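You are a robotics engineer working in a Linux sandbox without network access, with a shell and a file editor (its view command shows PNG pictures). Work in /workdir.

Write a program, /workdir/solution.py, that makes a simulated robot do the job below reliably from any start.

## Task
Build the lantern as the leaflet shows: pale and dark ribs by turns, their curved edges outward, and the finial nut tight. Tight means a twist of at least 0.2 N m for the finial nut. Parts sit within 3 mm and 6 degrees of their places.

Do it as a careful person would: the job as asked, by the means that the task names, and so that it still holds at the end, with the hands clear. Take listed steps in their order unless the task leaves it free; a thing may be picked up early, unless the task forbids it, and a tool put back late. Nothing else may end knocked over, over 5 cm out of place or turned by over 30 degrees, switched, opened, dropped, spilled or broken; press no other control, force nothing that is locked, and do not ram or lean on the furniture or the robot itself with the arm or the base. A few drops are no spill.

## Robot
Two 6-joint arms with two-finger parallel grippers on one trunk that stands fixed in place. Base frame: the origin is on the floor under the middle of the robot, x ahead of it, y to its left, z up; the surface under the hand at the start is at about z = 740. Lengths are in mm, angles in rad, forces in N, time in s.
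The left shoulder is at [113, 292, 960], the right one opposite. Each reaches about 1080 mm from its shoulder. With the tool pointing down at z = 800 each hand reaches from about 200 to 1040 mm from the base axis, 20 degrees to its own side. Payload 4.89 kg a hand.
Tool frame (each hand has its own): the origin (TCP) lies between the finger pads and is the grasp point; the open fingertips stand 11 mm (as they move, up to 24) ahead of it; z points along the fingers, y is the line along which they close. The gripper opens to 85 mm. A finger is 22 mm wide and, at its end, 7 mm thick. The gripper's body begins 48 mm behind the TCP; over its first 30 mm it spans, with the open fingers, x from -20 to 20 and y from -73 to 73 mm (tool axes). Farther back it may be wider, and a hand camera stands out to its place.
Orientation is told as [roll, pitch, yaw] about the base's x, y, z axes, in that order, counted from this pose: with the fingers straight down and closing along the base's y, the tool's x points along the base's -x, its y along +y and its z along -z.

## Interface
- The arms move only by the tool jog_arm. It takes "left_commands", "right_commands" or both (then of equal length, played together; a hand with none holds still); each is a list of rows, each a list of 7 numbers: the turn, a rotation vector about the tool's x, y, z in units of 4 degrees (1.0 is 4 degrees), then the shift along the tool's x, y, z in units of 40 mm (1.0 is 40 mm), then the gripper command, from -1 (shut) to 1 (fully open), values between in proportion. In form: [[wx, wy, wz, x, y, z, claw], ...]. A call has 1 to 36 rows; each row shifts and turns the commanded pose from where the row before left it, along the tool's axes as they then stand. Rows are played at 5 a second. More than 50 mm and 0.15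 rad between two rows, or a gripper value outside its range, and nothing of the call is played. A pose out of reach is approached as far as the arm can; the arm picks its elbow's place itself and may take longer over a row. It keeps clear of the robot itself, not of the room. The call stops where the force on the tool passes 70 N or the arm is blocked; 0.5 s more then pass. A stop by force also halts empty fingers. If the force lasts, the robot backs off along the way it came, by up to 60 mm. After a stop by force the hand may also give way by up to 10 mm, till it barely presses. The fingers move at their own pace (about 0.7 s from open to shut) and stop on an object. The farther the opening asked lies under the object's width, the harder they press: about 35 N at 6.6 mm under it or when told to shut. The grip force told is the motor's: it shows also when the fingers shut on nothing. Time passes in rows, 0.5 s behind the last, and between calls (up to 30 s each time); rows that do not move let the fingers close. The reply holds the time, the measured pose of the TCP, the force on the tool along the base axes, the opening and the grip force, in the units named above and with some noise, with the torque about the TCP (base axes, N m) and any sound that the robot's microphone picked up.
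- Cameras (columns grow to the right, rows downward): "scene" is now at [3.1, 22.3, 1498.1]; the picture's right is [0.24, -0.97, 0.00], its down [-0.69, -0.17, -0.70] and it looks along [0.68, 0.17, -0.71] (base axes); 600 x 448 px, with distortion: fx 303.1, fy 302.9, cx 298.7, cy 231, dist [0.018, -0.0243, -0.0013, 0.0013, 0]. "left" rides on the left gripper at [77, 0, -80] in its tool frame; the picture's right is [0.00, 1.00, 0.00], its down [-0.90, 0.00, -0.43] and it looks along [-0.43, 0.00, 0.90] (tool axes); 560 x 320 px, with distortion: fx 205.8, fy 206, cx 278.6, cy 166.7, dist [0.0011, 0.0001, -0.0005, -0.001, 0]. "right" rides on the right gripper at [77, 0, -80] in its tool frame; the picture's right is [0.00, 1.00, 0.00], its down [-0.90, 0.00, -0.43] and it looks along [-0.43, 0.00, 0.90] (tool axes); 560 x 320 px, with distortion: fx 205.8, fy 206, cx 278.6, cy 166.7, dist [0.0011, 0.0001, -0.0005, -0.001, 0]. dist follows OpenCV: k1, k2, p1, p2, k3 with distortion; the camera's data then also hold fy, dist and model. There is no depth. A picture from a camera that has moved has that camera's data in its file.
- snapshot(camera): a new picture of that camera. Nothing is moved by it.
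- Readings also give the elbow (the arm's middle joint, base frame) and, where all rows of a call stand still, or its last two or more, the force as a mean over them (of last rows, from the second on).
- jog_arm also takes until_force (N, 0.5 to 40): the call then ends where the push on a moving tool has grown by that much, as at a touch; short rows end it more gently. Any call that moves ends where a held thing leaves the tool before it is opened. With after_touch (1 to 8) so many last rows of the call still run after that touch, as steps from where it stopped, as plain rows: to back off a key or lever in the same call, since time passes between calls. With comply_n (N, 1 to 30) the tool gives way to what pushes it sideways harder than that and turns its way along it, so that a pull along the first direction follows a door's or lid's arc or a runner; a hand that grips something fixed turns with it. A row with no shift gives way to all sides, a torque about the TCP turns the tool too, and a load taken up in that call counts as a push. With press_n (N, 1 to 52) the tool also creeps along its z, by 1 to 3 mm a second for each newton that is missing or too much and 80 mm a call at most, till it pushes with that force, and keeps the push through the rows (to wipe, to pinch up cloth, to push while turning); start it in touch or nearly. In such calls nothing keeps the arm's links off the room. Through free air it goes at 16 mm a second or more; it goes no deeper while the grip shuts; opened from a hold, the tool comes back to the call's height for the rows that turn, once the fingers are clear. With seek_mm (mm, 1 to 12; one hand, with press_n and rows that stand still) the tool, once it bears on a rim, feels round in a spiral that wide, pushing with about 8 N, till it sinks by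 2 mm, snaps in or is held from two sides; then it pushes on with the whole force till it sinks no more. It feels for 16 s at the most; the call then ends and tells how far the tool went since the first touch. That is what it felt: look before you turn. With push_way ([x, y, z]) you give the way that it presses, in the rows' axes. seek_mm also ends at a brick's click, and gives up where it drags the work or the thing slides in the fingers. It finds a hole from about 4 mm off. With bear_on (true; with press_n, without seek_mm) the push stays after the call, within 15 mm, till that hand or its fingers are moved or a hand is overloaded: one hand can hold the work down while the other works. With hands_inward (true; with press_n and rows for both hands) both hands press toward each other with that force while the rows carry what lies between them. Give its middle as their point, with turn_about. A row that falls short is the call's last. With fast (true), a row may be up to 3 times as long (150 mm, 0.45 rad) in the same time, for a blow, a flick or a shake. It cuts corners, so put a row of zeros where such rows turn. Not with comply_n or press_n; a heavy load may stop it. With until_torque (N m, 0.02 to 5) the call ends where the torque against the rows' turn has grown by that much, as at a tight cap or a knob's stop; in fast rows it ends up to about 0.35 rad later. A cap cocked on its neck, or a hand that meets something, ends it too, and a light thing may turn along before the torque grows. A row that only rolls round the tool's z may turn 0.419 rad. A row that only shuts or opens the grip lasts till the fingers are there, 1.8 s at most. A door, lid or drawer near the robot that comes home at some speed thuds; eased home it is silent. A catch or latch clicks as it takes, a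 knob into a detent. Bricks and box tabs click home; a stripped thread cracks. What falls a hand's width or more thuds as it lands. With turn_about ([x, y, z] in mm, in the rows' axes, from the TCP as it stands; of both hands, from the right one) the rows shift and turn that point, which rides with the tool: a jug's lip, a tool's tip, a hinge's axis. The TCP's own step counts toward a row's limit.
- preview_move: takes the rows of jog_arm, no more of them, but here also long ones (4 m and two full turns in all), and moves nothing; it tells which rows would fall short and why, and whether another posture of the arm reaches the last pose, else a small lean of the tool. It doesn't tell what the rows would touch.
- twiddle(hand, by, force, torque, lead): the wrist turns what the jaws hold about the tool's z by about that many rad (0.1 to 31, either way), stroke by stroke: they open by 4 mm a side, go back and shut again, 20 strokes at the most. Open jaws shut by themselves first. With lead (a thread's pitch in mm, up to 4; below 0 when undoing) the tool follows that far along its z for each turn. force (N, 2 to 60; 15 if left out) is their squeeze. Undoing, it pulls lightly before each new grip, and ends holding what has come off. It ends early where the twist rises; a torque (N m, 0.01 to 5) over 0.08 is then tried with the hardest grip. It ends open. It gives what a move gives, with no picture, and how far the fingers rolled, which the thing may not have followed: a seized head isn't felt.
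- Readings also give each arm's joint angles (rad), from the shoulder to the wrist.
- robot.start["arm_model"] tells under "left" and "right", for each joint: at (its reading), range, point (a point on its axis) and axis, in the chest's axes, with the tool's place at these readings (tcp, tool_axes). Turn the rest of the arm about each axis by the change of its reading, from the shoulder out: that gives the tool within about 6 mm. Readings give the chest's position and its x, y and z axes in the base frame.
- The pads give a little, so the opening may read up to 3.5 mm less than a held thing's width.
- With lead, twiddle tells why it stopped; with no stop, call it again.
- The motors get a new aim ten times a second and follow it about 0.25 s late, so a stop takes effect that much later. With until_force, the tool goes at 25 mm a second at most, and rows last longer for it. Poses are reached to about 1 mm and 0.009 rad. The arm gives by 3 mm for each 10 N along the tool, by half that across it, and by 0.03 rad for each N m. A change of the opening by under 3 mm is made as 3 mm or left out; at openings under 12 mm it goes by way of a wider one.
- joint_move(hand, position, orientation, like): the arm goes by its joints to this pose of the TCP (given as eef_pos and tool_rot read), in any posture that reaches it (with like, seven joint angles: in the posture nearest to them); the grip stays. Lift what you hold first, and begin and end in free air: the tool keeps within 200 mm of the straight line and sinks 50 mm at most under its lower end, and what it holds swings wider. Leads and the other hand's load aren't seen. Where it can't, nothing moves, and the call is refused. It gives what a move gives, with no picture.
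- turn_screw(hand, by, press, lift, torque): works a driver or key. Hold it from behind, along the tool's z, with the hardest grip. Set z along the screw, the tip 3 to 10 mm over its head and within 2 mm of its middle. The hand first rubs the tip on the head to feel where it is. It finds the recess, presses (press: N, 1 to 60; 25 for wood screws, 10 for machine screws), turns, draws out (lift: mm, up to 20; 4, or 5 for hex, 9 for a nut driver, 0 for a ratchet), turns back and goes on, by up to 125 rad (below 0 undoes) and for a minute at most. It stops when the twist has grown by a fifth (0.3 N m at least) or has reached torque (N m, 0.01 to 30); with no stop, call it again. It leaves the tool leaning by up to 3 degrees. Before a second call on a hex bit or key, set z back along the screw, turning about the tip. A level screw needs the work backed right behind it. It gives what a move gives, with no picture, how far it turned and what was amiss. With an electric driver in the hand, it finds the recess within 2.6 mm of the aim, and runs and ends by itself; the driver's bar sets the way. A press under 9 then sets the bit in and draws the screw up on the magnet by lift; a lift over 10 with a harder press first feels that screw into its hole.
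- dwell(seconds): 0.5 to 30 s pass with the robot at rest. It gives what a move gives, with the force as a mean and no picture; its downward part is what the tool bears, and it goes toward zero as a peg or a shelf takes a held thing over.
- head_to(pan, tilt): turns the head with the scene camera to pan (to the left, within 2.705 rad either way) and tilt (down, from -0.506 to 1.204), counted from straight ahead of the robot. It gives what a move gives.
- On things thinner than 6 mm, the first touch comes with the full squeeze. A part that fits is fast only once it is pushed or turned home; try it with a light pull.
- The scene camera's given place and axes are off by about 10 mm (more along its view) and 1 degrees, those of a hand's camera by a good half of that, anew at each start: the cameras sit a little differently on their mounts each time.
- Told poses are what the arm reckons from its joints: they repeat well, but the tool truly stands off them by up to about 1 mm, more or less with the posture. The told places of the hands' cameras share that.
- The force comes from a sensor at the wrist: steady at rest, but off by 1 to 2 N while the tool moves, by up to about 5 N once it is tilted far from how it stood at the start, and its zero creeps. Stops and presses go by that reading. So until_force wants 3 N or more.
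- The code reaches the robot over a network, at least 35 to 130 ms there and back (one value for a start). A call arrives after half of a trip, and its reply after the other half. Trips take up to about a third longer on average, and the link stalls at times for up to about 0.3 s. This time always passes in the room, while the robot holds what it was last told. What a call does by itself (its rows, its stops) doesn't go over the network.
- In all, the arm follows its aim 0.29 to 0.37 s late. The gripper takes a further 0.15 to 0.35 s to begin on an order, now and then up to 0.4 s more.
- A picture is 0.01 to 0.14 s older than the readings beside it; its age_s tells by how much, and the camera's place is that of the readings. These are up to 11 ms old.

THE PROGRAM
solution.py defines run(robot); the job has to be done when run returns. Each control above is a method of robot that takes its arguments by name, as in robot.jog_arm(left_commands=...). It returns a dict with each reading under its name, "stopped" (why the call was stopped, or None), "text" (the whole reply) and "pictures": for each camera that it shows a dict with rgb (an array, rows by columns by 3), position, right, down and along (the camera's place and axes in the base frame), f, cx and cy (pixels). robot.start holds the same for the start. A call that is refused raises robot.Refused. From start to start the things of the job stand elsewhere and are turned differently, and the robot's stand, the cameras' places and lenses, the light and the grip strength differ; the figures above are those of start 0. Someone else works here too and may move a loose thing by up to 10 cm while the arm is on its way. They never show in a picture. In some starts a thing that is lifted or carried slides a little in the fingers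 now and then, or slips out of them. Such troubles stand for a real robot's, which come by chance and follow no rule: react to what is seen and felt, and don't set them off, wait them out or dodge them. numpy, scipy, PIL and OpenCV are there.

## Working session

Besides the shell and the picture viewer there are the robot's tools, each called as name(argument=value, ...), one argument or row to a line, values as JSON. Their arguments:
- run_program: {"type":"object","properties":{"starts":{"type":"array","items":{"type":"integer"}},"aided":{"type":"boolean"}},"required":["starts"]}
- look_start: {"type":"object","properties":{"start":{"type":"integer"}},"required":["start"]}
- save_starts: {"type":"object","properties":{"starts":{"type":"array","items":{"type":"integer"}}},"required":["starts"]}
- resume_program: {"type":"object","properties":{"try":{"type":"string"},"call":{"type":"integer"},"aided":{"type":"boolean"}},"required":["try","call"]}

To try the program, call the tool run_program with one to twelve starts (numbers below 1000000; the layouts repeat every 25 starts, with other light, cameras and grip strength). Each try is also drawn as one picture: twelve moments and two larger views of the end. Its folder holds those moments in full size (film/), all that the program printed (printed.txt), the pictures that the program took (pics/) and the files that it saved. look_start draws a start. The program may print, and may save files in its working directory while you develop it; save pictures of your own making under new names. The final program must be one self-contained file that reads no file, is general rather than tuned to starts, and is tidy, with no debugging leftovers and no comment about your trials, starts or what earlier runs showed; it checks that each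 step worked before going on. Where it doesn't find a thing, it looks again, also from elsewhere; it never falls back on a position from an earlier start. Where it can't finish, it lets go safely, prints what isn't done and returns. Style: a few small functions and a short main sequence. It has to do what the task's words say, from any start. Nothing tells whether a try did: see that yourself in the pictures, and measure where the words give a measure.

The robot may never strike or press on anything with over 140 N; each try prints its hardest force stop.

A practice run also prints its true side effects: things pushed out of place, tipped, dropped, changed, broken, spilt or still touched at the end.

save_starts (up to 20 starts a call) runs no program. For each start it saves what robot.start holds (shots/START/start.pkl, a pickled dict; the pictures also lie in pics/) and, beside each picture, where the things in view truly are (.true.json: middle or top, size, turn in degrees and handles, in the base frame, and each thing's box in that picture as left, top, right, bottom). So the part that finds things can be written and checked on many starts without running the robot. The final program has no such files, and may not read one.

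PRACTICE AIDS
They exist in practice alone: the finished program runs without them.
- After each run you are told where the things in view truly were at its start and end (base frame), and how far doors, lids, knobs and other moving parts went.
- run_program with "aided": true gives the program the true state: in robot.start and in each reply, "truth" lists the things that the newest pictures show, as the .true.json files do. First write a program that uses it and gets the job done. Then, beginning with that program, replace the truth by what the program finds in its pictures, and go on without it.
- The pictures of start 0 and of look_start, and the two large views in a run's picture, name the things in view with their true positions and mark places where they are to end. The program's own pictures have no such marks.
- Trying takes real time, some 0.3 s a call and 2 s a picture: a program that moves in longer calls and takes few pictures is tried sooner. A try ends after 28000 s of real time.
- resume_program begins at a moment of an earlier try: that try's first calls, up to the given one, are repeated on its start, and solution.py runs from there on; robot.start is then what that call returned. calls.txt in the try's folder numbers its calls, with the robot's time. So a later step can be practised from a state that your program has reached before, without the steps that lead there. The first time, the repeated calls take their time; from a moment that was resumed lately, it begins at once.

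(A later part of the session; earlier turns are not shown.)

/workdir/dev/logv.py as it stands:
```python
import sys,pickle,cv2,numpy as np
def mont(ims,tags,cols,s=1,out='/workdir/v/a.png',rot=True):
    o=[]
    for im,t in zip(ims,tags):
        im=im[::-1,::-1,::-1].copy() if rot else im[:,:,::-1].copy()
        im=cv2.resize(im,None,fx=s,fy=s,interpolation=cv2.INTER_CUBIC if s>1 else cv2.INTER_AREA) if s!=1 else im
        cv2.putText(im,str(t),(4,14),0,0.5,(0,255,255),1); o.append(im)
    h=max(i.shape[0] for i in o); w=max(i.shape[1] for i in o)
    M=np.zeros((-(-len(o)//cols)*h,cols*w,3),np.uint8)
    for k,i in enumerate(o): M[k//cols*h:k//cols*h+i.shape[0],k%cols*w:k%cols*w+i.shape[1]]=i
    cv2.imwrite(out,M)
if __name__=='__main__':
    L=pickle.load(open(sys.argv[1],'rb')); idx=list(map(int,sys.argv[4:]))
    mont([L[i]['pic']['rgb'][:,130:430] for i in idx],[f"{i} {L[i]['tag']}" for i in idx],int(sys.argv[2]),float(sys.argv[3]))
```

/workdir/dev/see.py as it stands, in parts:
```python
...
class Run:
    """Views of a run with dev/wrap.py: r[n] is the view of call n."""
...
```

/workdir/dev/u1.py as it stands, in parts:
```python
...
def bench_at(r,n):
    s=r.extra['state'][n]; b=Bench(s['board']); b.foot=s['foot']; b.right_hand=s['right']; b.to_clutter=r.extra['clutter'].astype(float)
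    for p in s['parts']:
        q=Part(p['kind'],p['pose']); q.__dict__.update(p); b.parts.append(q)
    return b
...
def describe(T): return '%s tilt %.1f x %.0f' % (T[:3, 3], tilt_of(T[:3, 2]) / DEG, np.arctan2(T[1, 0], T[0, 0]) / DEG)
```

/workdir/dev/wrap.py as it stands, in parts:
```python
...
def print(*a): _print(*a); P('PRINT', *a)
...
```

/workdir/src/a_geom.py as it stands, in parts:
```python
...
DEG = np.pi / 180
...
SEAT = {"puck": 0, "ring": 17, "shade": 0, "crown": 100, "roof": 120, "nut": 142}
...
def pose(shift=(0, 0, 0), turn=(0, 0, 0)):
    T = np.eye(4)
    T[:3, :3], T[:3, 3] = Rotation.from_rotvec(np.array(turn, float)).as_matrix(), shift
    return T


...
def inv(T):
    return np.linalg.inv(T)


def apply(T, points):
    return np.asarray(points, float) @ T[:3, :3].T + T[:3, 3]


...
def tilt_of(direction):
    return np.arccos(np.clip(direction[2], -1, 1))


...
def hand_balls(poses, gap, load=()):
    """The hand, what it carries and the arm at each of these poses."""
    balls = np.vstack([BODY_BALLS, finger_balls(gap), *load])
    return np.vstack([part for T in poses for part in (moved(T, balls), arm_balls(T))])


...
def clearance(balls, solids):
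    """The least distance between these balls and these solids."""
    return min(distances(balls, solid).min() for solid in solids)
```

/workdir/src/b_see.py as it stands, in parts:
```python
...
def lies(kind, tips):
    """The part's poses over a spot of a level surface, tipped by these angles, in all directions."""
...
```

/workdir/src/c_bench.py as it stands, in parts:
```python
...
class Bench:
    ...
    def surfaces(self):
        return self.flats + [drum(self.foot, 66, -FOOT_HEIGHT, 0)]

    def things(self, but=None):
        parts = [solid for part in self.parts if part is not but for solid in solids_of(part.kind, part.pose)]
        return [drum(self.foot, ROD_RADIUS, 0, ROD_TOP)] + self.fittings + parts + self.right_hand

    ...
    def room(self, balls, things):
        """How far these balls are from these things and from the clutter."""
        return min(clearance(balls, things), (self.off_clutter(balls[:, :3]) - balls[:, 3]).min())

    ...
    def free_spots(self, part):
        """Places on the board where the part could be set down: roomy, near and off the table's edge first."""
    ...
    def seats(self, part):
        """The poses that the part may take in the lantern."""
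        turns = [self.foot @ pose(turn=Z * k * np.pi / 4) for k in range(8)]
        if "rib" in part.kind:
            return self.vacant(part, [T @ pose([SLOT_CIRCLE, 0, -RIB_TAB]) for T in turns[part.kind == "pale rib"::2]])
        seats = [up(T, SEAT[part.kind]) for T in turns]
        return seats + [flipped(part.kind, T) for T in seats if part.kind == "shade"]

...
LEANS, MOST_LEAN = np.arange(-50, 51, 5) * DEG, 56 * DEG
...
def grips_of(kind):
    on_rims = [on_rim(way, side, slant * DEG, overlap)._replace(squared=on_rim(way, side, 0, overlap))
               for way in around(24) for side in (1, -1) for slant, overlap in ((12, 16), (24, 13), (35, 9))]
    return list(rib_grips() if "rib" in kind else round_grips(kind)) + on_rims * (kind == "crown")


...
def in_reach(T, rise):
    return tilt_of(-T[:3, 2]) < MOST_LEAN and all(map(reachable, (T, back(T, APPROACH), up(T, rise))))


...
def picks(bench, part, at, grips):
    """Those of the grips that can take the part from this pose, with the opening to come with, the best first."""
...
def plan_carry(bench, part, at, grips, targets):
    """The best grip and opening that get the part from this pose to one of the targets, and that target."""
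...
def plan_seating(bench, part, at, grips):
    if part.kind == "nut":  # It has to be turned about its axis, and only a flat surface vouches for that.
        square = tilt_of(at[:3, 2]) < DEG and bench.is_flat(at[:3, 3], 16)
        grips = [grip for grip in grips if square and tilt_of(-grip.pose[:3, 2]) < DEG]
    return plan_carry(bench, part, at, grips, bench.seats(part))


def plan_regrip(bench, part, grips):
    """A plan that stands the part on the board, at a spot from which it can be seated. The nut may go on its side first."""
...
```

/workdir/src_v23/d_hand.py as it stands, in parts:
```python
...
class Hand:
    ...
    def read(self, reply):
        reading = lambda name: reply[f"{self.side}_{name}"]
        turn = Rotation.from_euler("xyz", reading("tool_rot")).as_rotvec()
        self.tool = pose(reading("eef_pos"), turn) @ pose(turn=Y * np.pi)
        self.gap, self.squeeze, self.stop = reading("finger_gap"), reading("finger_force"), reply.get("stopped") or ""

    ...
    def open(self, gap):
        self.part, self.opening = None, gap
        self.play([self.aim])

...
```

```bash
cd /workdir; cat src/b_see.py
```

```text
# ---------------------------------------------------------------- what the parts look like

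# Colours as red, green and blue over those of the wooden work surface.
WOOD, PALE, BROWN, BURNT = (1, 1, 1), (1.05, 1.08, 1.05), (.56, .46, .43), (.4, .35, .33)
GREY, WHITE, CREAM, DUSK = (.37, .42, .53), (1.16, 1.32, 1.65), (1.25, 1.37, 1.55), (.5, .52, .5)
GREEN, BRASS, PINK, BLACK = (.33, .53, .66), (.95, .85, .42), (.97, .88, .88), (.12, .11, .1)
GILT, YELLOW, ORANGE, BIRCH = (.85, .85, .72), (1.12, 1.24, 1.25), (1.25, 1.05, .4), (1.3, 1.36, 1.33)
SIDE_LIGHT = np.array([.6, .55, .47])
CHANNELS = np.array([[1 / 3, 1 / 3, 1 / 3], [-2, 2, 0], [0, -2, 2]])
SMOOTH, RIDGE, GROOVE = (1, 1, -1e4), (1, 2, -1e4), (2, 2, -1e4)

# The range of each part's brightness, and of its green and blue tints at unit brightness.
TINTS = {"puck": ((.1, .05, .15), (.75, .36, .75)), "ring": ((.6, .08, 0), (2, .3, .6)),
         "shade": ((.15, .025, -.3), (2, .22, .2)), "roof": ((.15, .45, .05), (1, 1.2, .6)),
         "crown": ((.5, -.14, -.2), (2, .09, .06)), "foot": ((.5, -.14, -.3), (2, .2, .1)),
         "nut": ((.3, -.4, -1.5), (2, .12, -.55)), "wood": ((.35, -.2, -.35), (2, .1, .12)),
         "pale rib": ((.3, -.16, -.35), (2, .17, .12)), "dark rib": ((.1, -.8, -.5), (.7, -.16, .25))}


def edges(points, along, normals, colours, seen_with):
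    """Rows of a model: a point, the edge's way, the faces to its left and right and their colours.

    The edge is seen with so many of these faces toward the eye, at least and at most, and from above a height.
    """
    columns = [points, along, *normals, *colours, seen_with]
    return np.hstack([np.broadcast_to(c, (len(points), np.shape(c)[-1])) for c in columns])


def turned(*profile):
    """The edges of a turned part, from (radius, height, colour from here on), going up its outside."""
    corners = np.array([p[:2] for p in profile], float)
    ways = unit(np.diff(corners, axis=0))
    rows = []
    for i, (across, rise) in enumerate(ways):
        (r, z), colour = corners[i], profile[i][2]
        if i:
            out, (across0, rise0) = around(int(8 + r)), ways[i - 1]
            bend = across0 * rise - rise0 * across
            rule = GROOVE if bend < 0 else SMOOTH if 0 < bend < 0.45 else RIDGE
            rows.append(edges(out * r + Z * z, np.cross(Z, out), (out * rise - Z * across, out * rise0 - Z * across0),
                              (colour, profile[i - 1][2]), rule))
        count = int(np.ceil(norm(corners[i + 1] - corners[i]) / 6)) if rise else 0
        for share in (np.arange(count) + 0.5) / max(count, 1):
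            r, z = corners[i] * (1 - share) + corners[i + 1] * share
            rows.append(edges(around(40) * r + Z * z, around(40) * across + Z * rise,
                              [around(40, side) * rise - Z * across for side in (-0.5, 0.5)], (colour, colour), SMOOTH))
    return np.vstack(rows)


def outline(corners, face, inside, outside, wall=False):
    """The edges of a polygon that runs anticlockwise on a face; with wall, the face ends there."""
    rows = []
    for a, b in zip(corners, np.roll(corners, -1, 0)):
        count, way = int(np.ceil(norm(b - a) / 7)), unit(b - a)
        points = a + np.outer(np.arange(count) + 0.5, b - a) / count
        rows.append(edges(points, way, (face, np.cross(way, face) if wall else face), (inside, outside), RIDGE))
    return np.vstack(rows)


def slots(height, face):
    slot = np.array([[-1, -1, 0], [1, -1, 0], [1, 1, 0], [-1, 1, 0]]) * [8.6, 3.4 * face[2], 0] + [SLOT_CIRCLE, 0, height]
    return np.vstack([outline(apply(pose(turn=Z * k * np.pi / 4), slot), face, BLACK, PALE) for k in range(8)])


def crown_model():
    body = turned((0, 0, BLACK), (4, 0, PALE), (66, 0, BURNT), (66, DISC_HEIGHT, PALE), (BOSS_RADIUS, DISC_HEIGHT, PINK),
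                  (BOSS_RADIUS, 20, PINK), (4, 20, BLACK), (0, 20))
    body[body[:, 2] > DISC_HEIGHT, 20] = 0
    return np.vstack([body, slots(DISC_HEIGHT, Z), slots(0, -Z)])


def rib_model(colour):
    belly = [(21 - 10 * s * s, 65 + 50 * s) for s in np.linspace(-1, 1, 15)]
    shape = [(-8, 0), (8, 0), (8, RIB_TAB), *belly, (8, RIB_SHOULDER), (8, RIB_HEIGHT), (-8, RIB_HEIGHT),
             (-8, RIB_SHOULDER), (-14, RIB_SHOULDER), (-14, RIB_TAB), (-8, RIB_TAB)]
    holes = [around(4)[:, :2] * r * 1.4 + (RIB_HOLE + Z * k * HOLE_PITCH)[::2] for k, r in zip(range(-2, 3), (2, 3, 4, 3, 2))]
    rows = []
    for side in (-1, 1):
        on_face = lambda flat: np.insert(np.array(flat, float)[::-side], 1, 3 * side, axis=1)
        rows.append(outline(on_face(shape), Y * side, colour, BURNT, wall=True))
        rows += [outline(on_face(hole), Y * side, BLACK, colour) for hole in holes]
    return np.vstack(rows)


MODELS = {
    "foot": np.vstack([turned((0, -20, BURNT), (66, -20, BURNT), (66, 0, PALE), (ROD_RADIUS, 0, BRASS),
                              (ROD_RADIUS, ROD_TOP, BRASS), (0, ROD_TOP)), slots(0, Z)]),
    "puck": turned((0, 0, BLACK), (4, 0, GREY), (25.5, 0, GREY), (25.5, 17, GREY), (11, 17, GILT), (8, 17, GREY),
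                   (4, 17, BLACK), (0, 17)),
    "ring": turned((0, 0, BURNT), (4, 0, WHITE), (21, 0, WHITE), (21, 12, WHITE), (16.7, 12, YELLOW), (12.5, 12, WHITE),
                   (4, 12, BURNT), (0, 12)),
    "shade": turned((0, 0, DUSK), (26.5, 0, CREAM), (29.5, 0, CREAM), (29.5, 98, CREAM), (26.5, 98, DUSK), (0, 98)),
    "roof": turned((0, 0, BLACK), (4, 0, GREEN), (29, 0, GREEN), (29, 7, GREEN), (9, 22, GREEN), (4, 22, BLACK), (0, 22)),
    "nut": turned((0, 5.5, ORANGE), (13, 5.5, ORANGE), (13, 16.5, BRASS), (10.8, 20.6, BRASS), (6.8, 23.3, BRASS),
                  (2.7, 24.7, BRASS), (0, 25)),
    "crown": crown_model(), "pale rib": rib_model(BIRCH), "dark rib": rib_model(BROWN)}
NUT_HULL = np.vstack([around(24) * r + Z * z for r, z in ((8.5, 0), (13.2, 6), (13.2, 17.5), (11, 20.4), (6.8, 23), (2.7, 24))])


@lru_cache(None)
def features(kind):
    """The pieces of a model that all have to show. A rib has holes, two long edges and two ends."""
    model = MODELS[kind]
    if "rib" not in kind:
        return [model]
    across, along = np.abs(model[:, :3] - RIB_HOLE).T[::2]
    piece = np.select([along > 49.9, across < 7, model[:, 0] < 0], [0, 1, 2], 3)
    return [model[piece == k] for k in range(4)]


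# ---------------------------------------------------------------- pictures

class View:
    """A picture of the hand's camera, its colours counted against the wood in it."""

    def __init__(self, picture, tool, gap, mount):
        self.told = pose(picture["position"])
        self.told[:3, :3] = np.transpose([picture["right"], picture["down"], picture["along"]])
        self.mount, self.lens = mount, picture
        rgb = picture["rgb"].astype(np.float32)
        red, green, blue = rgb.transpose(2, 0, 1)
        wood = rgb[(green > 0.72 * red) & (blue < 0.88 * green) & (blue > 0.45 * red) & (red > np.median(red))]
        self.colour = (rgb / np.median(wood if len(wood) else rgb[0], axis=0) @ CHANNELS.T).astype(np.float32)
        self.fingers, self.blurs = finger_solids(tool, gap), {}
        self.ignore()

    @property
    def eye(self):
        return self.told @ self.mount

    def project(self, points):
        q, lens = apply(inv(self.eye), points), self.lens
        x, y = (np.clip(q[..., i] / np.maximum(q[..., 2], 1), -2, 2) for i in (0, 1))
        k1, k2, p1, p2 = lens["dist"][:4]
        r2 = x * x + y * y
        grow = 1 + r2 * (k1 + k2 * r2) + 2 * p1 * y + 2 * p2 * x
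        return np.stack([(x * grow + p2 * r2) * lens["f"] + lens["cx"], (y * grow + p1 * r2) * lens["fy"] + lens["cy"]], -1)

    def ignore(self, solids=()):
        """From now on, leaves out the pixels that show the fingers or these solids."""
        self.free = np.ones(self.colour.shape[:2], np.uint8)
        for solid in [*self.fingers, *solids]:
            corners = np.rint(self.project(corners_of(solid, 1.2))).astype(np.int32)
            cv2.fillConvexPoly(self.free, cv2.convexHull(corners), 0)

    def shows(self, pixels):
        return lookup(self.free, pixels) > 0

    def coloured(self, kind):
        """The pixels that have the colour of this kind of part."""
        colour = self.blurred(1)
        return cv2.inRange(np.dstack([colour[..., 0], colour[..., 1:] / np.maximum(colour[..., :1], 0.25)]), *TINTS[kind])

    def blurred(self, step):
        if step not in self.blurs:
            self.blurs[step] = cv2.GaussianBlur(self.colour, (0, 0), 0.5 * step + 0.2)
        return self.blurs[step]


def lookup(image, pixels):
    """The image's values at any array of pixel places; zero outside it."""
    flat = pixels.reshape(-1, 2).astype(np.float32)
    padded = np.resize(flat, (len(flat) // 1024 + 1, 1024, 2))
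    values = cv2.remap(image, padded, None, cv2.INTER_LINEAR).reshape(-1, *image.shape[2:])
    return values[:len(flat)].reshape(pixels.shape[:-1] + image.shape[2:])


# ---------------------------------------------------------------- fitting a model's edges to pictures

def match(view, model, poses, step, reach=4):
    """Seeks each visible edge point of the model at each pose along its normal, in steps of so many pixels.

    Gives for each: the pose's number, the point and the normal in the part's frame, how far off the edge
    was found (mm), a weight for that, how well the edge shows in place (0 to 1) and how well it should.
    """
    R, origin = poses[:, :3, :3], poses[:, :3, 3]
    eye = np.einsum("hji,hj->hi", R, view.eye[:3, 3] - origin)
    left, right = (eye @ n.T > (n * model[:, :3]).sum(1) for n in (model[:, 6:9], model[:, 9:12]))
    count = left.astype(np.int8) + right
    k, i = np.nonzero((count >= model[:, 18]) & (count <= model[:, 19]) & (eye[:, 2:] > model[:, 20]))
    world = lambda local: np.einsum("nij,nj->ni", R[k], local) + origin[k]
    pixel = view.project(world(model[i, :3]))
    shown = view.shows(pixel)
    k, i, pixel = k[shown], i[shown], pixel[shown]
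    row = model[i]
    point, ray = row[:, :3], row[:, :3] - eye[k]
    across = np.cross(row[:, 3:6], unit(ray))
    normal = unit(across + 1e-9)
    way = view.project(world(point + normal)) - pixel
    lit = lambda n, colour: colour * (SIDE_LIGHT + (1 - SIDE_LIGHT) * (R[k, 2] * n).sum(1, keepdims=True))
    contrast = (np.where(left[k, i, None], lit(row[:, 6:9], row[:, 12:15]), WOOD)
                - np.where(right[k, i, None], lit(row[:, 9:12], row[:, 15:18]), WOOD)) @ CHANNELS.T
    contrast[:, 0] -= np.clip(contrast[:, 0], -0.15, 0.15)
    size = norm(contrast) + 0.05
    places = np.arange(-reach - 1, reach + 2) * step
    colours = lookup(view.blurred(step), pixel[:, None] + unit(way + 1e-9)[:, None] * places[:, None])
    profile = np.einsum("nsc,nc->ns", colours, contrast / size[:, None] ** 2)
    rise = profile[:, 2:] - profile[:, :-2]
    strength = np.clip(rise / (0.2 * min(step, 2)), 0, 1)
    best = np.argmax(np.sqrt(np.clip(rise, 0, 1)) / (1 + (np.arange(-reach, reach + 1) / (1.5 * reach)) ** 2), 1)
    n, middle = np.arange(len(k)), np.clip(best, 1, 2 * reach - 1)
    a, b, c = (rise[n, middle + d] for d in (-1, 0, 1))
    off = middle - reach + np.clip((c - a) / np.maximum(2 * (2 * b - a - c), 1e-6), -1, 1)
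    due = norm(across) * np.minimum(size / 0.5, 1)
    weight = due * strength[n, best] / (1 + (off / 2) ** 2) * (norm(way) / step) ** 2
    return k, point, normal, off * step / (norm(way) + 1e-6), weight, strength[:, reach] / (1 + (off / 2) ** 2), due


def sums(k, count, values):
    return sparse.csr_matrix((np.ones(len(k)), (k, np.arange(len(k)))), (count, len(k))) @ values


def fit(kind, views, starts, steps=(2, 2, 1, 1, 1), slack=(30, 30, 30, 0.5, 0.5, 0.5), thin=1, axes=np.eye(3)):
    """Draws each start pose onto the edges in the views; slack is how far it may well shift and turn on the axes."""
    poses, centre = np.array(starts, float).reshape(-1, 4, 4), middle_of(kind)
    scaled = np.kron(np.eye(2), axes) / slack
    stiff, gone = scaled @ scaled.T, np.zeros((len(poses), 6))
    for step in steps:
        k, point, normal, off, weight = map(np.concatenate, list(zip(*(match(v, MODELS[kind][::thin], poses, step)
                                                                       for v in views)))[:5])
        rows = np.c_[normal, np.cross(point - centre, normal), off]
        total = sums(k, len(poses), ((weight[:, None] * rows[:, :6])[:, :, None] * rows[:, None]).reshape(-1, 42))
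        total = total.reshape(-1, 6, 7)
        change = np.linalg.solve(total[..., :6] + stiff, (total[..., 6] - gone @ stiff)[..., None])[..., 0]
        move = np.tile(np.eye(4), (len(poses), 1, 1))
        move[:, :3, :3] = Rotation.from_rotvec(change[:, 3:]).as_matrix()
        move[:, :3, 3] = centre + change[:, :3] - move[:, :3, :3] @ centre
        poses, gone = poses @ move, gone + change
    return poses


def inner_points(kind):
    if "rib" in kind:
        return block([-7, 10], [0], [30, 52, 78, 100])[:, :3]
    if kind == "shade":
        return np.outer([15, 30, 50, 68, 83], Z)
    radius, height = {"puck": (18, 8), "ring": (15, 6), "roof": (20, 7), "nut": (5, 14)}.get(kind, (30, 2))
    return around(6) * radius + Z * height


def tinted(kind, views, points):
    """The share of each group of points at which the views show the part's colour."""
    total = count = 0
    for view in views:
        pixels = view.project(points)
        total = total + (lookup(view.coloured(kind) * view.free, pixels) > 0).sum(-1)
        count = count + view.shows(pixels).sum(-1)
    return (total + 0.7) / (count + 1)


def edge_share(model, views, poses, step=1, thin=1):
    """The share of the model's edges that the views show at each pose; rather low if few of them are in sight."""
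    k, *_, shown, due = map(np.concatenate, zip(*(match(view, model[::thin], poses, step, 2) for view in views)))
    doubt = (8 + 2 * len(views)) / thin
    return (sums(k, len(poses), shown * due) + 0.2 * doubt) / (sums(k, len(poses), due) + doubt)


def likeness(kind, views, poses, step=1, thin=1):
    """How well the views show the part at each pose, by its edges and its colour."""
    poses = np.reshape(poses, (-1, 4, 4))
    shares = [edge_share(piece, views, poses, step, thin) for piece in features(kind)]
    inside = np.einsum("hij,pj->hpi", poses[:, :3, :3], inner_points(kind)) + poses[:, None, :3, 3]
    return np.prod(shares, 0) ** (1 / len(shares)) * np.minimum(0.3 + tinted(kind, views, inside), 1)


def middle_of(kind):
    return Z * (0 if kind == "foot" else RIB_HEIGHT / 2 if "rib" in kind else SIZE[kind][1] / 2)


def calibrate(views, foot):
    """Fits the foot's pose and the camera's true place on its mount, which all views share."""
    mount = views[0].mount
    stiff = np.diag(1 / np.square([50, 50, 50, 1e-4, 1e-4, 1, 10, 10, 10, 0.02, 0.02, 0.02]))
    for step in (3, 3, 2, 2, 2, 1, 1, 1, 1):
        A, b = stiff.copy(), np.zeros(12)
        for view in views:
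            _, point, normal, off, weight, *_ = match(view, MODELS["foot"], foot[None], step)
            to_eye = inv(view.eye) @ foot
            seen, facing = apply(to_eye, point), normal @ to_eye[:3, :3].T
            rows = np.c_[normal, np.cross(point, normal), -facing, -np.cross(seen, facing)]
            A, b = A + rows.T * weight @ rows, b + rows.T * weight @ off
        change = np.linalg.solve(A, b)
        foot = foot @ pose(change[:3], Z * change[5])
        mount[:] = mount @ pose(change[6:9], change[9:])
        for view in views:
            view.ignore()
    return foot


# ---------------------------------------------------------------- searching for a part

def busy(views, points):
    """How much of an edge the views show near each point."""
    total = count = 0
    for view in views:
        slope = np.sqrt(np.square(np.gradient(view.blurred(1), axis=(0, 1))).sum((0, 3)))
        pixels = view.project(points)
        near = cv2.GaussianBlur(np.clip(slope / 0.04 - 0.7, 0, 1) * view.free, (0, 0), 3)
        total, count = total + np.sqrt(lookup(near, pixels)), count + view.shows(pixels)
    return total / (count + 0.5)


def lies(kind, tips):
    """The part's poses over a spot of a level surface, tipped by these angles, in all directions."""
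    spins = {"foot": (0, 15, 30), "crown": (0, 15, 30)}.get(kind, (0, 90, 180, 270) if "rib" in kind else (0,))
    poses = []
    for tip in tips:
        count = max(1, round(np.sin(tip * DEG) * (16 if "rib" in kind or kind == "shade" else 8)))
        for turn in np.arange(count) * 2 * np.pi / count:
            for spin in spins:
                T = pose(turn=Z * turn) @ pose(turn=X * tip * DEG) @ pose(turn=Z * spin * DEG) @ pose(-middle_of(kind))
                poses.append(pose(-Z * apply(T, MODELS[kind][:, :3])[:, 2].min()) @ T)
    return np.array(poses)


def flipped(kind, T):
    return T @ pose(2 * middle_of(kind), X * np.pi)


def doubles(kind, T):
    """T and the poses in which the part would look much the same."""
    if "rib" in kind:
        return [T] + [T @ pose(RIB_HOLE, axis * np.pi) @ pose(-RIB_HOLE) for axis in (X, Y, Z)]
    if kind == "crown":
        return [T, T @ pose(Z * DISC_HEIGHT, X * np.pi)]
    return [T] if kind in ("shade", "nut") else [T, flipped(kind, T)]


def flat_ribs(view, spots):
    """Poses of a rib that lies near these spots, wherever the view shows a row of five dark dots."""
    (yy, xy), (_, xx) = map(np.gradient, np.gradient(view.blurred(3)[..., 0]))
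    dots = cv2.dilate(np.maximum(xx + yy - np.hypot(xx - yy, 2 * xy), 0) ** 0.1 * view.free, np.ones((3, 3)))
    places = (spots[:, None] + block(*2 * [np.arange(-9, 10, 3)], [0, BOARD_HEIGHT])[:, :3]).reshape(-1, 3)
    places, ways = places[np.argsort(-lookup(dots, view.project(places)))[:1500]], around(90)[:45]
    rows = lookup(dots, view.project(places[:, None, None] + ways[:, None] * np.c_[-2:3] * HOLE_PITCH)).prod(2)
    best = zip(*np.unravel_index(np.argsort(-rows, axis=None)[:12], rows.shape))
    return [T for at, way in best
            for T in doubles("rib", frame(places[at] - 3 * Z, ways[way], np.cross(Z, ways[way])) @ pose(-RIB_HOLE))]


def search(kind, views, spots, tips, tries, hints=()):
    """The likeliest poses of a part that rests near these spots or hinted poses, best first, and their likeness."""
    turns = lies(kind, tips)
    sharp = MODELS[kind][MODELS[kind][:, 19] == 2, :3]
    marks = np.array([apply(T, sharp[np.linspace(0, len(sharp) - 1, 13).astype(int)]) for T in turns])
    inside = np.array([apply(T, inner_points(kind)) for T in turns])
    promise = np.vstack([busy(views, batch + marks).mean(2) * (0.1 + tinted(kind, views, batch + inside))
                         for batch in np.array_split(spots[:, None, None], len(spots) // 200 + 1)])
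    at, way = np.unravel_index(np.argsort(-promise, axis=None)[:tries], promise.shape)
    poses = turns[way]
    poses[:, :3, 3] += spots[at]
    thin = 7 if len(MODELS[kind]) > 500 else 3
    poses = np.concatenate([fit(kind, views, batch, (3, 3, 2), (20, 20, 20, 0.1, 0.1, 0.1), thin)
                            for batch in np.array_split(poses, len(poses) // 500 + 1)])
    poses = [*fit(kind, views, [*poses[np.argsort(-likeness(kind, views, poses, 2, thin))[:40]], *hints]), *hints]
    score = likeness(kind, views, poses)
    return np.array(poses)[np.argsort(-score)], np.sort(score)[::-1]


def levelled(kind, T):
    """The nearest pose in which the part would rest on a level surface."""
    axis = T[:3, np.argmax(np.abs(T[2, :3]))] if "rib" in kind else T[:3, 2]
    if tilt_of(np.abs(axis)) > 45 * DEG:
        axis = unit(Z - axis * axis[2])
    middle = apply(T, middle_of(kind))
    return pose(middle, np.cross(axis * np.sign(axis[2]), Z)) @ pose(-middle) @ T


def refine(kind, views, T):
    """The pose near T that the views show best, and its likeness; a level pose is favoured."""
    free = fit(kind, views, T)[0]
    level = levelled(kind, free)
    level = fit(kind, views, level, (1, 1, 1), (9, 9, 9, 1e-5, 1e-5, 0.05), axes=level[:3, :3].T)[0]
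    free_score, level_score = likeness(kind, views, [free, level])
    return (level, level_score) if level_score > free_score - (0.08 if kind == "nut" else 0.025) else (free, free_score)


def nut_lie(views, middle):
    """How the nut lies round its middle. It looks like a ball, but for the finer shape of its outline and its dark hole."""
    poses = np.array([pose(middle, Z * yaw) @ pose(turn=Y * tip) @ pose(-middle_of("nut"))
                      for tip in np.radians([0, 16, *range(36, 157, 12), 180])
                      for yaw in np.linspace(0, 2 * np.pi, int(1 + 30 * np.sin(tip)), endpoint=False)])
    hulls = np.array([apply(T, NUT_HULL) for T in poses])
    ways, radii, misfit = around(24)[:, :2], np.arange(0, 18, 0.25), 0.1 * (poses[:, 2, 2] < 0.99)
    for view in views:
        sight = view.eye[:3, 3] - middle
        scale = view.lens["f"] / norm(sight)
        brightness, _, blue = lookup(view.colour, view.project(middle) + ways[:, None] * radii[:, None] * scale).T
        rim = ways.T * ((blue < -0.5 * np.maximum(brightness, 0.25)) * radii[:, None]).max(0)
        off = (ways @ rim).max(1) - (view.project(hulls) @ ways.T).max(1) / scale
        hole = lookup(cv2.erode(view.colour[..., 0], None), view.project(poses[:, :3, 3])) / np.median(brightness[radii == 8])
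        facing = np.clip(-3 * poses[:, :3, 2] @ unit(sight) - 0.6, 0, 1)
        misfit += 2 * norm(np.fft.rfft(off / len(ways))[:, 2:]) ** 2 + 3 * facing * np.clip(hole - 0.5, -0.3, 0.3)
    return poses[np.argmin(misfit)]
```

```bash
cd /workdir; cat dev/u1.py; cat dev/z12.py; cat dev/ed.py
```

```text
exec(open('/workdir/dev/see.py').read())
def bench_at(r,n):
    s=r.extra['state'][n]; b=Bench(s['board']); b.foot=s['foot']; b.right_hand=s['right']; b.to_clutter=r.extra['clutter'].astype(float)
    for p in s['parts']:
        q=Part(p['kind'],p['pose']); q.__dict__.update(p); b.parts.append(q)
    return b
def tool_at(r,n,side='left'):
    q=r.calls[n-1][2]; return pose(q[side+'_eef_pos'],Rotation.from_euler('xyz',q[side+'_tool_rot']).as_rotvec())@pose(turn=Y*np.pi)
def describe(T): return '%s tilt %.1f x %.0f' % (T[:3, 3], tilt_of(T[:3, 2]) / DEG, np.arctan2(T[1, 0], T[0, 0]) / DEG)
exec(open('/workdir/dev/u1.py').read())
from collections import Counter
r=Run('031_start398')
ks=sorted(r.extra['state']); n=ks[-1]
b=bench_at(r,n)
p=[q for q in b.parts if q.kind=='pale rib' and q.upset][0]
P=inv(b.board)@p.pose; print(P.round(2), apply(inv(b.board),p.middle))
c=Counter()
for g in grips_of(p.kind):
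    T=p.pose@g.pose
    if tilt_of(-T[:3,2])>=MOST_LEAN: continue
    if not in_reach(T,45): c['reach',g.width==6]+=1; continue
    balls=hand_balls([T],g.width+9)
    c[g.width==6,'surf' if clearance(balls,b.surfaces())<-0.3 else 'things' if clearance(balls,b.things(p))<1.5 else 'clutter' if b.room(balls,b.things(p))<1.5 else 'later']+=1
print(c)
ims=[cv2.imdecode(r.calls[k-1][2]['pictures']['left']['rgb'],1)[...,::-1] for k in ks[-2:]]
cv2.imwrite('/workdir/v/z1.png',np.hstack(ims))
def sub(p,a,b):
    p='/workdir/'+p; s=open(p).read(); assert s.count(a)==1,(p,a,s.count(a)); open(p,'w').write(s.replace(a,b))
def func(p,name,new):
    """replaces a top-level function or a method"""
    import re
    p='/workdir/'+p; s=open(p).read(); m=re.search(r'^( *)def %s\(.*\n(?:(?:\1 +.*)?\n)*'%name,s,re.M); assert m,name
    old=m.group(0).rstrip('\n'); new=new.strip('\n')
    open(p,'w').write(s[:m.start()]+(new+s[m.start()+len(old):] if new else s[m.end():]))
```

```bash
cd /workdir; cat dev/wrap.py | head -150; cat dev/drop.py
```

```text
# ================================================================ dev only
import pickle, time, traceback
np.set_printoptions(suppress=True, precision=1, linewidth=200)
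CALLS, OUT = [], []
def P(*a): OUT.append(' '.join(map(str, a)))
class Proxy:
    def __init__(s, robot):
        s.robot, s.start, s.Refused = robot, robot.start, robot.Refused
        s.last = robot.start; s.truth = {}
    def __getattr__(s, name):
        def call(**k):
            k = s.meddle(name, k) if hasattr(type(s), 'meddle') else k
            try: r = getattr(s.robot, name)(**k)
            except s.Refused as e:
                CALLS.append((name, k, str(e))); P('  REFUSED', name, e); raise
            if hasattr(type(s), 'after'): s.after(r)
            q = dict(r)
            q['pictures'] = {c: {**p, 'rgb': cv2.imencode('.png', p['rgb'])[1]} for c, p in (r.get('pictures') or {}).items()}
            CALLS.append((name, k, q))
            if 't' not in r: P('    #%d snap' % len(CALLS)); return r
            s.last = r
            if r['t'] > 2600: raise RuntimeError('dev time cap')
            side = 'right' if 'right_commands' in k else 'left'
            notes = [l for l in r['text'].split('\n') if not l.startswith(('t:', 'left_', 'right_', 'chest', 'head', 'left joints allow', 'right joints allow', 'taken'))]
            P('    #%d t=%.0f %s %s' % (len(CALLS), r['t'], name[:4], side[0]), len(k.get(side + '_commands', [])), {a: b for a, b in k.items() if a in ('until_force', 'press_n', 'by')} or '',
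              np.array(r[side + '_eef_pos']), 'F', np.array(r[side + '_contact_force']), 'gap', r[side + '_finger_gap'], '|'.join(n[:95] for n in notes))
            return r
        return call
def describe(T): return '%s tilt %.1f x %.0f' % (T[:3, 3], tilt_of(T[:3, 2]) / DEG, np.arctan2(T[1, 0], T[0, 0]) / DEG)
def versus(part):
    truth = next((q.get('truth') for n, k, q in CALLS[::-1] if n == 'snapshot'), None)
    c = apply(part.pose, middle_of(part.kind) + X * 3.5 * ('rib' in part.kind))
    near = [t for t in truth or [] if part.kind in t['name']]
    if not near: return ''
    t = min(near, key=lambda t: norm(c - t['centre']))
    return 'ERR %s true tilt %s yaw %s' % (c - t['centre'], t['tilt'], t['yaw'])
def traced(name, show):
    f = globals()[name]
    def g(*a, **k):
        t0 = time.process_time()
        if show is None: P(name, *[x.kind for x in a if isinstance(x, Part)]); return f(*a, **k)
        r = f(*a, **k); P('  %s (%.1fs)' % (name, time.process_time() - t0), show(r, *a)); return r
    globals()[name] = g
for n in ('mount', 'find', 'take', 'put', 'lower', 'hand_over', 'park', 'recover', 'set_down', 'tighten', 'unscrew', 'push', 'gauge'): traced(n, None)
for n in ('recognise', 'seek_out'): traced(n, lambda r, bench, part, *a: '%s %.2f %s %s' % (part.kind, r, describe(part.pose), versus(part)))
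traced('shift_of', lambda r, bench, part, v: '%s %.1f edges %.2f %s' % (part.kind, r, edge_share(MODELS[part.kind], v, part.pose[None])[0], versus(part)))
traced('look_closer', lambda r, hand, bench, part, v: '%s %s %s' % (part.kind, describe(part.pose), versus(part)))
traced('find_foot', lambda r, hand: '%s mount %s %s' % (describe(r[0]), hand.mount[:3, 3], turn_of(hand.mount) / DEG))
traced('follow_foot', lambda r, bench, v: '%s board %s' % (describe(bench.foot), bench.board[:2, 3]))
traced('look_in_hand', lambda r, hand: '%s %s' % (describe(hand.part.pose), versus(hand.part)))
for n in ('plan_seating', 'plan_regrip', 'plan_handover'):
    traced(n, lambda r, bench, part, *a: r and 'lean %.0f width %.0f open %.0f at %s' % (tilt_of(-r[0].pose[:3, 2]) / DEG, r[0].width, r[1], describe(part.pose @ r[0].pose)))
traced('plan_push', lambda r, *a: r and '%s to %s' % (describe(r[0]), r[1][:3, 3]))
traced('clear_path', lambda r, *a: ' '.join(str(T[:3, 3].round()) for T in r))
EXTRA = {'state': {}}
_init, _look = Bench.__init__, Hand.look
def init(s, board): _init(s, board); EXTRA['bench'] = s
def look(s):
    v = _look(s); b = EXTRA.get('bench')
    if s.side == 'left': EXTRA['mount'] = s.mount
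    if b: EXTRA['state'][len(CALLS)] = dict(board=b.board, foot=b.foot, parts=[dict(p.__dict__) for p in b.parts], right=b.right_hand, grip=s.part and tuple(s.grip))
    return v
Bench.__init__, Hand.look = init, look
_run, _print = run, print
def print(*a): _print(*a); P('PRINT', *a)
def run(robot):
    proxy = Proxy(robot)
    try: _run(proxy)
    except Exception: print(traceback.format_exc()[-700:])
    finally:
        if 'bench' in EXTRA: EXTRA['clutter'] = EXTRA.pop('bench').to_clutter.astype(np.float16)
        pickle.dump((robot.start, CALLS, EXTRA), open('log.pkl', 'wb')); open('out.txt', 'w').write('\n'.join(OUT))
        _print('t', proxy.last['t'], 'calls', len(CALLS))


# ---- fault injection: lets go of parts while they are carried
DROP = dict(armed=False, done=False, count=0, plan=None, rng=None)
def choose(rng):
    return set(rng.choice(14, 2, replace=False).tolist())
def meddle(s, name, k):
    if DROP['rng'] is None:
        DROP['rng'] = np.random.default_rng(int(abs(sum(s.start['left_eef_pos'])) * 10)); DROP['plan'] = choose(DROP['rng'])
    if DROP['armed'] and name == 'jog_arm' and 'left_commands' in k:
        rows = [list(r) for r in k['left_commands']]; cut = DROP['rng'].integers(0, max(1, len(rows) - 1))
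        wide = min(1, 2 * (s.last['left_finger_gap'] + 12) / 85 - 1)
        rows = rows[:cut] + [r[:6] + [wide] for r in rows[cut:cut + 3]] + [[0] * 6 + [wide]] * 2
        DROP.update(armed=False, done=True); P('  INJECT drop at row', cut, 'of', len(k['left_commands']))
        s.robot.jog_arm(left_commands=rows[:36]); return {'left_commands': [[0] * 6 + [-1]]}
    return k
def after(s, r):
    if DROP['done']: DROP['done'] = False; r['stopped'] = 'the held thing left the tool'
Proxy.meddle, Proxy.after = meddle, after
_put, _mount = put, mount
def mount(*a):
    DROP['now'] = DROP['count'] in DROP['plan']; DROP['count'] += 1
    return _mount(*a)
def put(hand, bench, target):
    DROP['armed'], DROP['now'] = DROP['now'], False
    skew = DROP.get('skew', {}).pop(DROP['count'] - 1, None)
    if skew:
        P('  INJECT skew', skew); hand.grip = hand.grip._replace(pose=up(hand.grip.pose, -skew[0]) @ pose(turn=Y * skew[1] * DEG))
    return _put(hand, bench, target)
```

```bash
cd /workdir; cat dev/see.py | head -30; grep -n -e PRINT -e INJECT -e '^push' -e '^take' -e plan_regrip runs/031_start410/out.txt | tail -40 | cut -c1-160
cat > dev/z13.py <<'E'
exec(open('/workdir/dev/u1.py').read())
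from collections import Counter
r=Run('031_start410')
ks=sorted(r.extra['state']); n=ks[-1]
b=bench_at(r,n)
p=[q for q in b.parts if q.kind=='nut'][0]
p.pose=pose([544.,271.7,765.],X*np.pi)
print(apply(inv(b.board),p.middle))
c=Counter()
for g in grips_of(p.kind):
    T=p.pose@g.pose
    if tilt_of(-T[:3,2])>=MOST_LEAN: continue
    if not in_reach(T,45): c['reach']+=1; continue
    balls=hand_balls([T],g.width+9)
    c['surf' if clearance(balls,b.surfaces())<-0.3 else 'things' if clearance(balls,b.things(p))<1.5 else 'clutter' if b.room(balls,b.things(p))<1.5 else 'later']+=1
print(c)
print([ (describe(p.pose@g.pose),o) for g,o in picks(b,p,p.pose,grips_of('nut'))])
E
cd dev; python3 z13.py
```

```text
import pickle,sys,glob,time
sys.path.insert(0,'/workdir/dev')
import os
for f in sorted(glob.glob('/workdir/src/[a-z]_*.py')): exec(compile(open(f).read(),f,'exec'))
from logv import mont
np.set_printoptions(suppress=True,precision=2,linewidth=170)
SETS=sorted(glob.glob('/workdir/runs/01[12]_start*'),key=lambda s:s[-3:])
def load(d):
    L=pickle.load(open(d+'/log.pkl','rb')); mount=np.eye(4)
    for e in L: e['v']=View(e['pic'],e['T'],e['gap'],mount)
    return L
def true(L,name,last=False):
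    for e in (L[::-1] if last else L):
        for t in e['truth'] or []:
            if name in t['name']: return t
def draw(e,items,s=4,half=None,mask=False):
    v=e['v']; im=cv2.resize(e['pic']['rgb'],None,fx=s,fy=s,interpolation=cv2.INTER_CUBIC); c=None
    if mask: im[cv2.resize(v.free,None,fx=s,fy=s,interpolation=0)==0,0]=120
    for kind,P in items:
        k,p,n,off,w,sh,due=match(v,MODELS[kind],P[None],1,2)
        uv=(v.project(apply(P,p))+.5)*s-.5
        for q,a,d in zip(uv,sh,due): cv2.circle(im,tuple(np.rint(q*8).astype(int)),8 if s>2 else 4,(0,255,0) if a>.5 else (255,0,0) if d>.4 else (0,0,255),-1,cv2.LINE_AA,3)
        if c is None: c=(v.project(apply(P,middle_of(kind)))*s).astype(int)
    if half:
        im=cv2.getRectSubPix(im,(2*half,2*half),tuple(map(float,c)))
    return im
def calibrated(d):
    L=load(d); t=true(L,'foot'); F=pose([*t['centre'][:2],776],Z*t['yaw']*DEG)
    F=calibrate([e['v'] for e in L if e['tag']=='calib'],F)
    for e in L: e['v'].ignore()
375:take dark rib
407:take dark rib
438:take dark rib
479:take crown
520:take roof
566:  plan_regrip (0.5s) lean 0 width 27 open 47 at [554.9 262.  774.5] tilt 180.0 x 177
567:take nut
578:  INJECT drop at row 0 of 5
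580:PRINT The nut: it slipped out of the fingers.
612:  plan_regrip (2.6s) None
614:push nut
640:  plan_regrip (2.5s) None
642:push nut
668:  plan_regrip (2.4s) None
670:push nut
696:  plan_regrip (3.0s) None
698:push nut
733:  plan_regrip (2.4s) None
735:push nut
770:  plan_regrip (2.6s) None
772:push nut
800:  plan_regrip (2.5s) None
802:push nut
828:  plan_regrip (2.5s) None
830:push nut
856:  plan_regrip (2.6s) None
858:push nut
884:  plan_regrip (2.6s) None
886:push nut
912:  plan_regrip (2.4s) None
914:push nut
940:  plan_regrip (2.5s) None
942:push nut
968:  plan_regrip (2.8s) None
970:push nut
996:  plan_regrip (2.5s) None
998:push nut
1024:  plan_regrip (2.6s) None
1026:push nut
1033:PRINT Stopped: the nut doesn't get to its place. Not mounted: nut.
[ 142.64 -117.46    3.87]
Counter({'surf': 196, 'reach': 43, 'later': 25})
[('[544.5  271.2  768.42] tilt 170.0 x 135', 47.0), ('[545.13 270.57 769.2 ] tilt 160.0 x 135', 47.0), ('[542.87 272.83 769.2 ] tilt 160.0 x 135', 47.0), ('[546.93 268.77 769.17] tilt 150.0 x 135', 47.0), ('[540.41 273.77 769.17] tilt 150.0 x 150', 47.0), ('[541.07 274.63 769.17] tilt 150.0 x 135', 47.0), ('[544.5  271.2  768.42] tilt 170.0 x -45', 47.0), ('[541.93 275.29 769.17] tilt 150.0 x 120', 47.0), ('[542.87 272.83 769.2 ] tilt 160.0 x -45', 47.0), ('[541.93 275.29 769.17] tilt 150.0 x -60', 47.0), ('[545.13 270.57 769.2 ] tilt 160.0 x -45', 47.0), ('[539.77 279.02 768.36] tilt 140.0 x 120', 47.0), ('[541.07 274.63 769.17] tilt 150.0 x -45', 47.0), ('[539.77 279.02 768.36] tilt 140.0 x -60', 47.0), ('[540.41 273.77 769.17] tilt 150.0 x -30', 47.0), ('[546.93 268.77 769.17] tilt 150.0 x -45', 47.0), ('[537.75 282.53 766.77] tilt 130.0 x 120', 47.0), ('[545.39 270.9  769.2 ] tilt 160.0 x 150', 36.0), ('[537.75 282.53 766.77] tilt 130.0 x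 -60', 47.0), ('[544.8  270.31 769.2 ] tilt 160.0 x 120', 36.0), ('[549.98 265.72 768.36] tilt 140.0 x 135', 47.0), ('[547.59 269.63 769.17] tilt 150.0 x 150', 36.0), ('[546.07 268.11 769.17] tilt 150.0 x 120', 36.0), ('[544.8  270.31 769.2 ] tilt 160.0 x -60', 36.0), ('[545.39 270.9  769.2 ] tilt 160.0 x -30', 36.0), ('[546.07 268.11 769.17] tilt 150.0 x -60', 36.0), ('[549.98 265.72 768.36] tilt 140.0 x -45', 47.0), ('[547.59 269.63 769.17] tilt 150.0 x -30', 36.0)]
```

```bash
cd /workdir; sed -n 578,640p runs/031_start410/out.txt | grep -v -e snap -e clear_path | cut -c1-170
cat >> dev/z13.py <<'E'
print(plan_regrip(b,p,grips_of('nut')))
for spot in b.free_spots(p)[:8]:
    ok=plan_seating(b, p, pose(spot), grips_of(p.kind))
    upright = [pose(spot - b.foot[:3, 3] - Z * SEAT[p.kind]) @ T for T in b.seats(p)]
    lying = [T for T in pose(spot) @ lies("nut", [90]) if plan_carry(b, p, T, grips_of("nut"), upright)]
    print(apply(inv(b.board),spot), bool(ok), len(lying), [np.round(np.arctan2(T[1,2],T[0,2])/DEG) for T in lying])
    tg=[T @ pose(turn=Z * k * np.pi / 4) for T in lying for k in range(8)]
    print(bool(plan_carry(b,p,p.pose,grips_of('nut'),tg)))
E
cd dev; python3 z13.py | tail -17
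```

```text
  INJECT drop at row 0 of 5
    #307 t=672 jog_ l 1  [603.6 176.8 804.2] F [-0.3  0.1 -0.6] gap 0.0 
PRINT The nut: it slipped out of the fingers.
recover nut
    #308 t=674 jog_ l 1  [603.6 176.8 804.2] F [-0.2  0.4 -0.5] gap 14.0 
    #309 t=677 jog_ l 4 {'until_force': 15} [603.6 177.  863.9] F [ 0.2  0.1 -0.6] gap 14.0 
find nut
    #310 t=678 jog_ l 4  [591.6 176.6 930.1] F [ 0.   0.7 -0.5] gap 14.0 
    #312 t=682 jog_ l 10  [500.9 117.8 894.1] F [0.  0.1 0.4] gap 14.0 
  follow_foot (0.0s) [727.7 289.3 775.1] tilt 0.0 x -135 board [727.9 289.3]
  recognise (0.0s) nut 0.03 [604.1 176.8 752. ] tilt 0.1 x -1 ERR [ 58.  -98.2  12. ] true tilt 180 yaw 138.0
  seek_out (0.4s) nut 0.46 [531.2 261.5 754.1] tilt 76.5 x 120 ERR [-4.7 -7.8  4.9] true tilt 180 yaw 138.0
    #314 t=686 jog_ l 14  [481.3 282.6 922.1] F [ 0.   0.3 -0.4] gap 14.0 
    #316 t=690 jog_ l 16  [544.6 278.9 923. ] F [-0.4  0.1 -0.9] gap 14.0 
  follow_foot (0.0s) [727.7 289.3 775.1] tilt 0.0 x -135 board [727.9 289.3]
  recognise (0.2s) nut 0.74 [540.4 282.7 758. ] tilt 120.8 x 27 ERR [-0.1 -1.  -0.1] true tilt 180 yaw 138.0
    #318 t=694 jog_ l 11  [486.6 376.7 882.2] F [-0.3  1.6 -0.7] gap 14.0 
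    #320 t=697 jog_ l 12  [604.8 376.8 882.3] F [ 0.2  1.1 -1.3] gap 14.0 
  recognise (0.4s) nut 0.64 [545.7 274.8 741.2] tilt 0.0 x -9 ERR [-0.3 -0.2  1.2] true tilt 180 yaw 138.0
  look_closer (0.8s) nut [545.7 274.8 765.2] tilt 180.0 x 180 ERR [-0.3 -0.2  1.2] true tilt 180 yaw 138.0
  plan_seating (0.0s) None
  plan_seating (0.5s) lean 0 width 27 open 47 at [545.7 274.8 735.4] tilt 0.0 x 15
  plan_regrip (2.6s) None
  plan_push (0.1s) [533.9 303.5 775.9] tilt 180.0 x 180 to [554.9 252.7 775.9]
push nut
    #322 t=702 jog_ l 1  [604.8 376.9 882.3] F [ 0.3  0.5 -0.9] gap 0.0 
    #323 t=708 jog_ l 25  [533.4 303.6 836.4] F [0.3 0.1 0. ] gap 0.0 
    #324 t=711 jog_ l 8 {'until_force': 6} [533.9 303.5 776.5] F [ 0.3 -0.1 -0.1] gap 0.0 
    #325 t=713 jog_ l 7 {'until_force': 8} [537.2 295.1 777.1] F [ 0.   0.2 -0.1] gap 0.0 stopped in row 3 (left hand): the force on the tool changed by as much as was as
    #326 t=715 jog_ l 4 {'until_force': 15} [536.8 294.8 820.8] F [ 0.2  0.1 -1.1] gap 0.0 
find nut
    #327 t=717 jog_ l 4  [534.3 271.5 919.2] F [ 0.4  0.6 -0.8] gap 0.0 
    #329 t=720 jog_ l 10  [444.3 211.2 883. ] F [ 0.  -0.4  0.2] gap 0.0 
  follow_foot (0.0s) [727.6 289.3 775.1] tilt 0.0 x -135 board [727.9 289.3]
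  recognise (0.3s) nut 0.58 [535.6 272.2 756.1] tilt 117.3 x 89 ERR [ 1.1 -0.4 -1.4] true tilt 180 yaw 137.0
    #331 t=724 jog_ l 12  [546.3 212.2 914. ] F [ 0.2 -1.1  0. ] gap 0.0 
    #333 t=727 jog_ l 11  [599.9 243.2 913.7] F [ 0.3 -1.4 -0.6] gap 0.0 
  recognise (0.4s) nut 0.71 [544.6 273.7 740.8] tilt 0.3 x 1 ERR [-0.4 -0.3  0.8] true tilt 180 yaw 137.0
  look_closer (0.9s) nut [544.6 273.7 764.8] tilt 180.0 x 180 ERR [-0.4 -0.3  0.8] true tilt 180 yaw 137.0
  plan_seating (0.0s) None
  plan_seating (0.5s) lean 0 width 27 open 47 at [544.6 273.7 734.9] tilt 0.0 x 15
  plan_regrip (2.5s) None
None
[175.   23.5   0. ] True 5 [np.float64(-45.0), np.float64(-0.0), np.float64(135.0), np.float64(180.0), np.float64(-135.0)]
False
[150.   23.5   0. ] True 5 [np.float64(-90.0), np.float64(-45.0), np.float64(135.0), np.float64(180.0), np.float64(-135.0)]
False
[175.   -1.5   0. ] True 4 [np.float64(-45.0), np.float64(135.0), np.float64(180.0), np.float64(-135.0)]
False
[175.   48.5   0. ] True 5 [np.float64(-45.0), np.float64(-0.0), np.float64(135.0), np.float64(180.0), np.float64(-135.0)]
False
[150.   -1.5   0. ] True 5 [np.float64(-90.0), np.float64(-45.0), np.float64(135.0), np.float64(180.0), np.float64(-135.0)]
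False
[150.   48.5   0. ] True 4 [np.float64(-90.0), np.float64(135.0), np.float64(180.0), np.float64(-135.0)]
False
[125.   48.5   0. ] True 3 [np.float64(-90.0), np.float64(180.0), np.float64(-135.0)]
False
[175.   73.5   0. ] True 4 [np.float64(-0.0), np.float64(135.0), np.float64(180.0), np.float64(-135.0)]
False
```

```bash
cd /workdir; cat > dev/z14.py <<'E'
exec(open('/workdir/dev/u1.py').read())
r=Run('031_start410')
ks=sorted(r.extra['state']); n=ks[-1]
b=bench_at(r,n)
p=[q for q in b.parts if q.kind=='nut'][0]
for P in (pose([544.,271.7,765.],X*np.pi), pose([560.,180,774.],X*np.pi)):
    p.pose=P
    t0=time.time(); pl=plan_regrip(b,p,grips_of('nut')); print(pl and (describe(P@pl[0].pose), describe(pl[2]), describe(pl[2]@pl[0].pose)),time.time()-t0)
    spot=b.free_spots(p)[0]
    upright = [pose(spot - b.foot[:3, 3] - Z * SEAT[p.kind]) @ T for T in b.seats(p)]
    lying = [T for T in pose(spot) @ lies("nut", [90]) if plan_carry(b, p, T, grips_of("nut"), upright)]
    for cnt in (8,24):
        tg=[T @ pose(turn=Z * k * 2*np.pi / cnt) for T in lying for k in range(cnt)]
        t0=time.time(); pl=plan_carry(b,p,p.pose,grips_of('nut'),tg); print(cnt,pl and (describe(P@pl[0].pose), describe(pl[2]), describe(pl[2]@pl[0].pose)),time.time()-t0)
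E
cd dev; python3 z14.py
```

```text
None 2.1338205337524414
8 None 0.2256793975830078
24 ('[537.75 282.53 766.77] tilt 130.0 x 120', '[632.67 149.07 762.13] tilt 90.0 x 90', '[634.44 149.07 774.63] tilt 140.0 x -180') 0.37213659286499023
None 2.426337242126465
8 None 0.6751041412353516
24 ('[572.08 176.76 775.77] tilt 130.0 x 165', '[608.67 149.07 762.13] tilt 90.0 x 90', '[606.9  149.07 774.63] tilt 140.0 x 180') 0.6019852161407471
```

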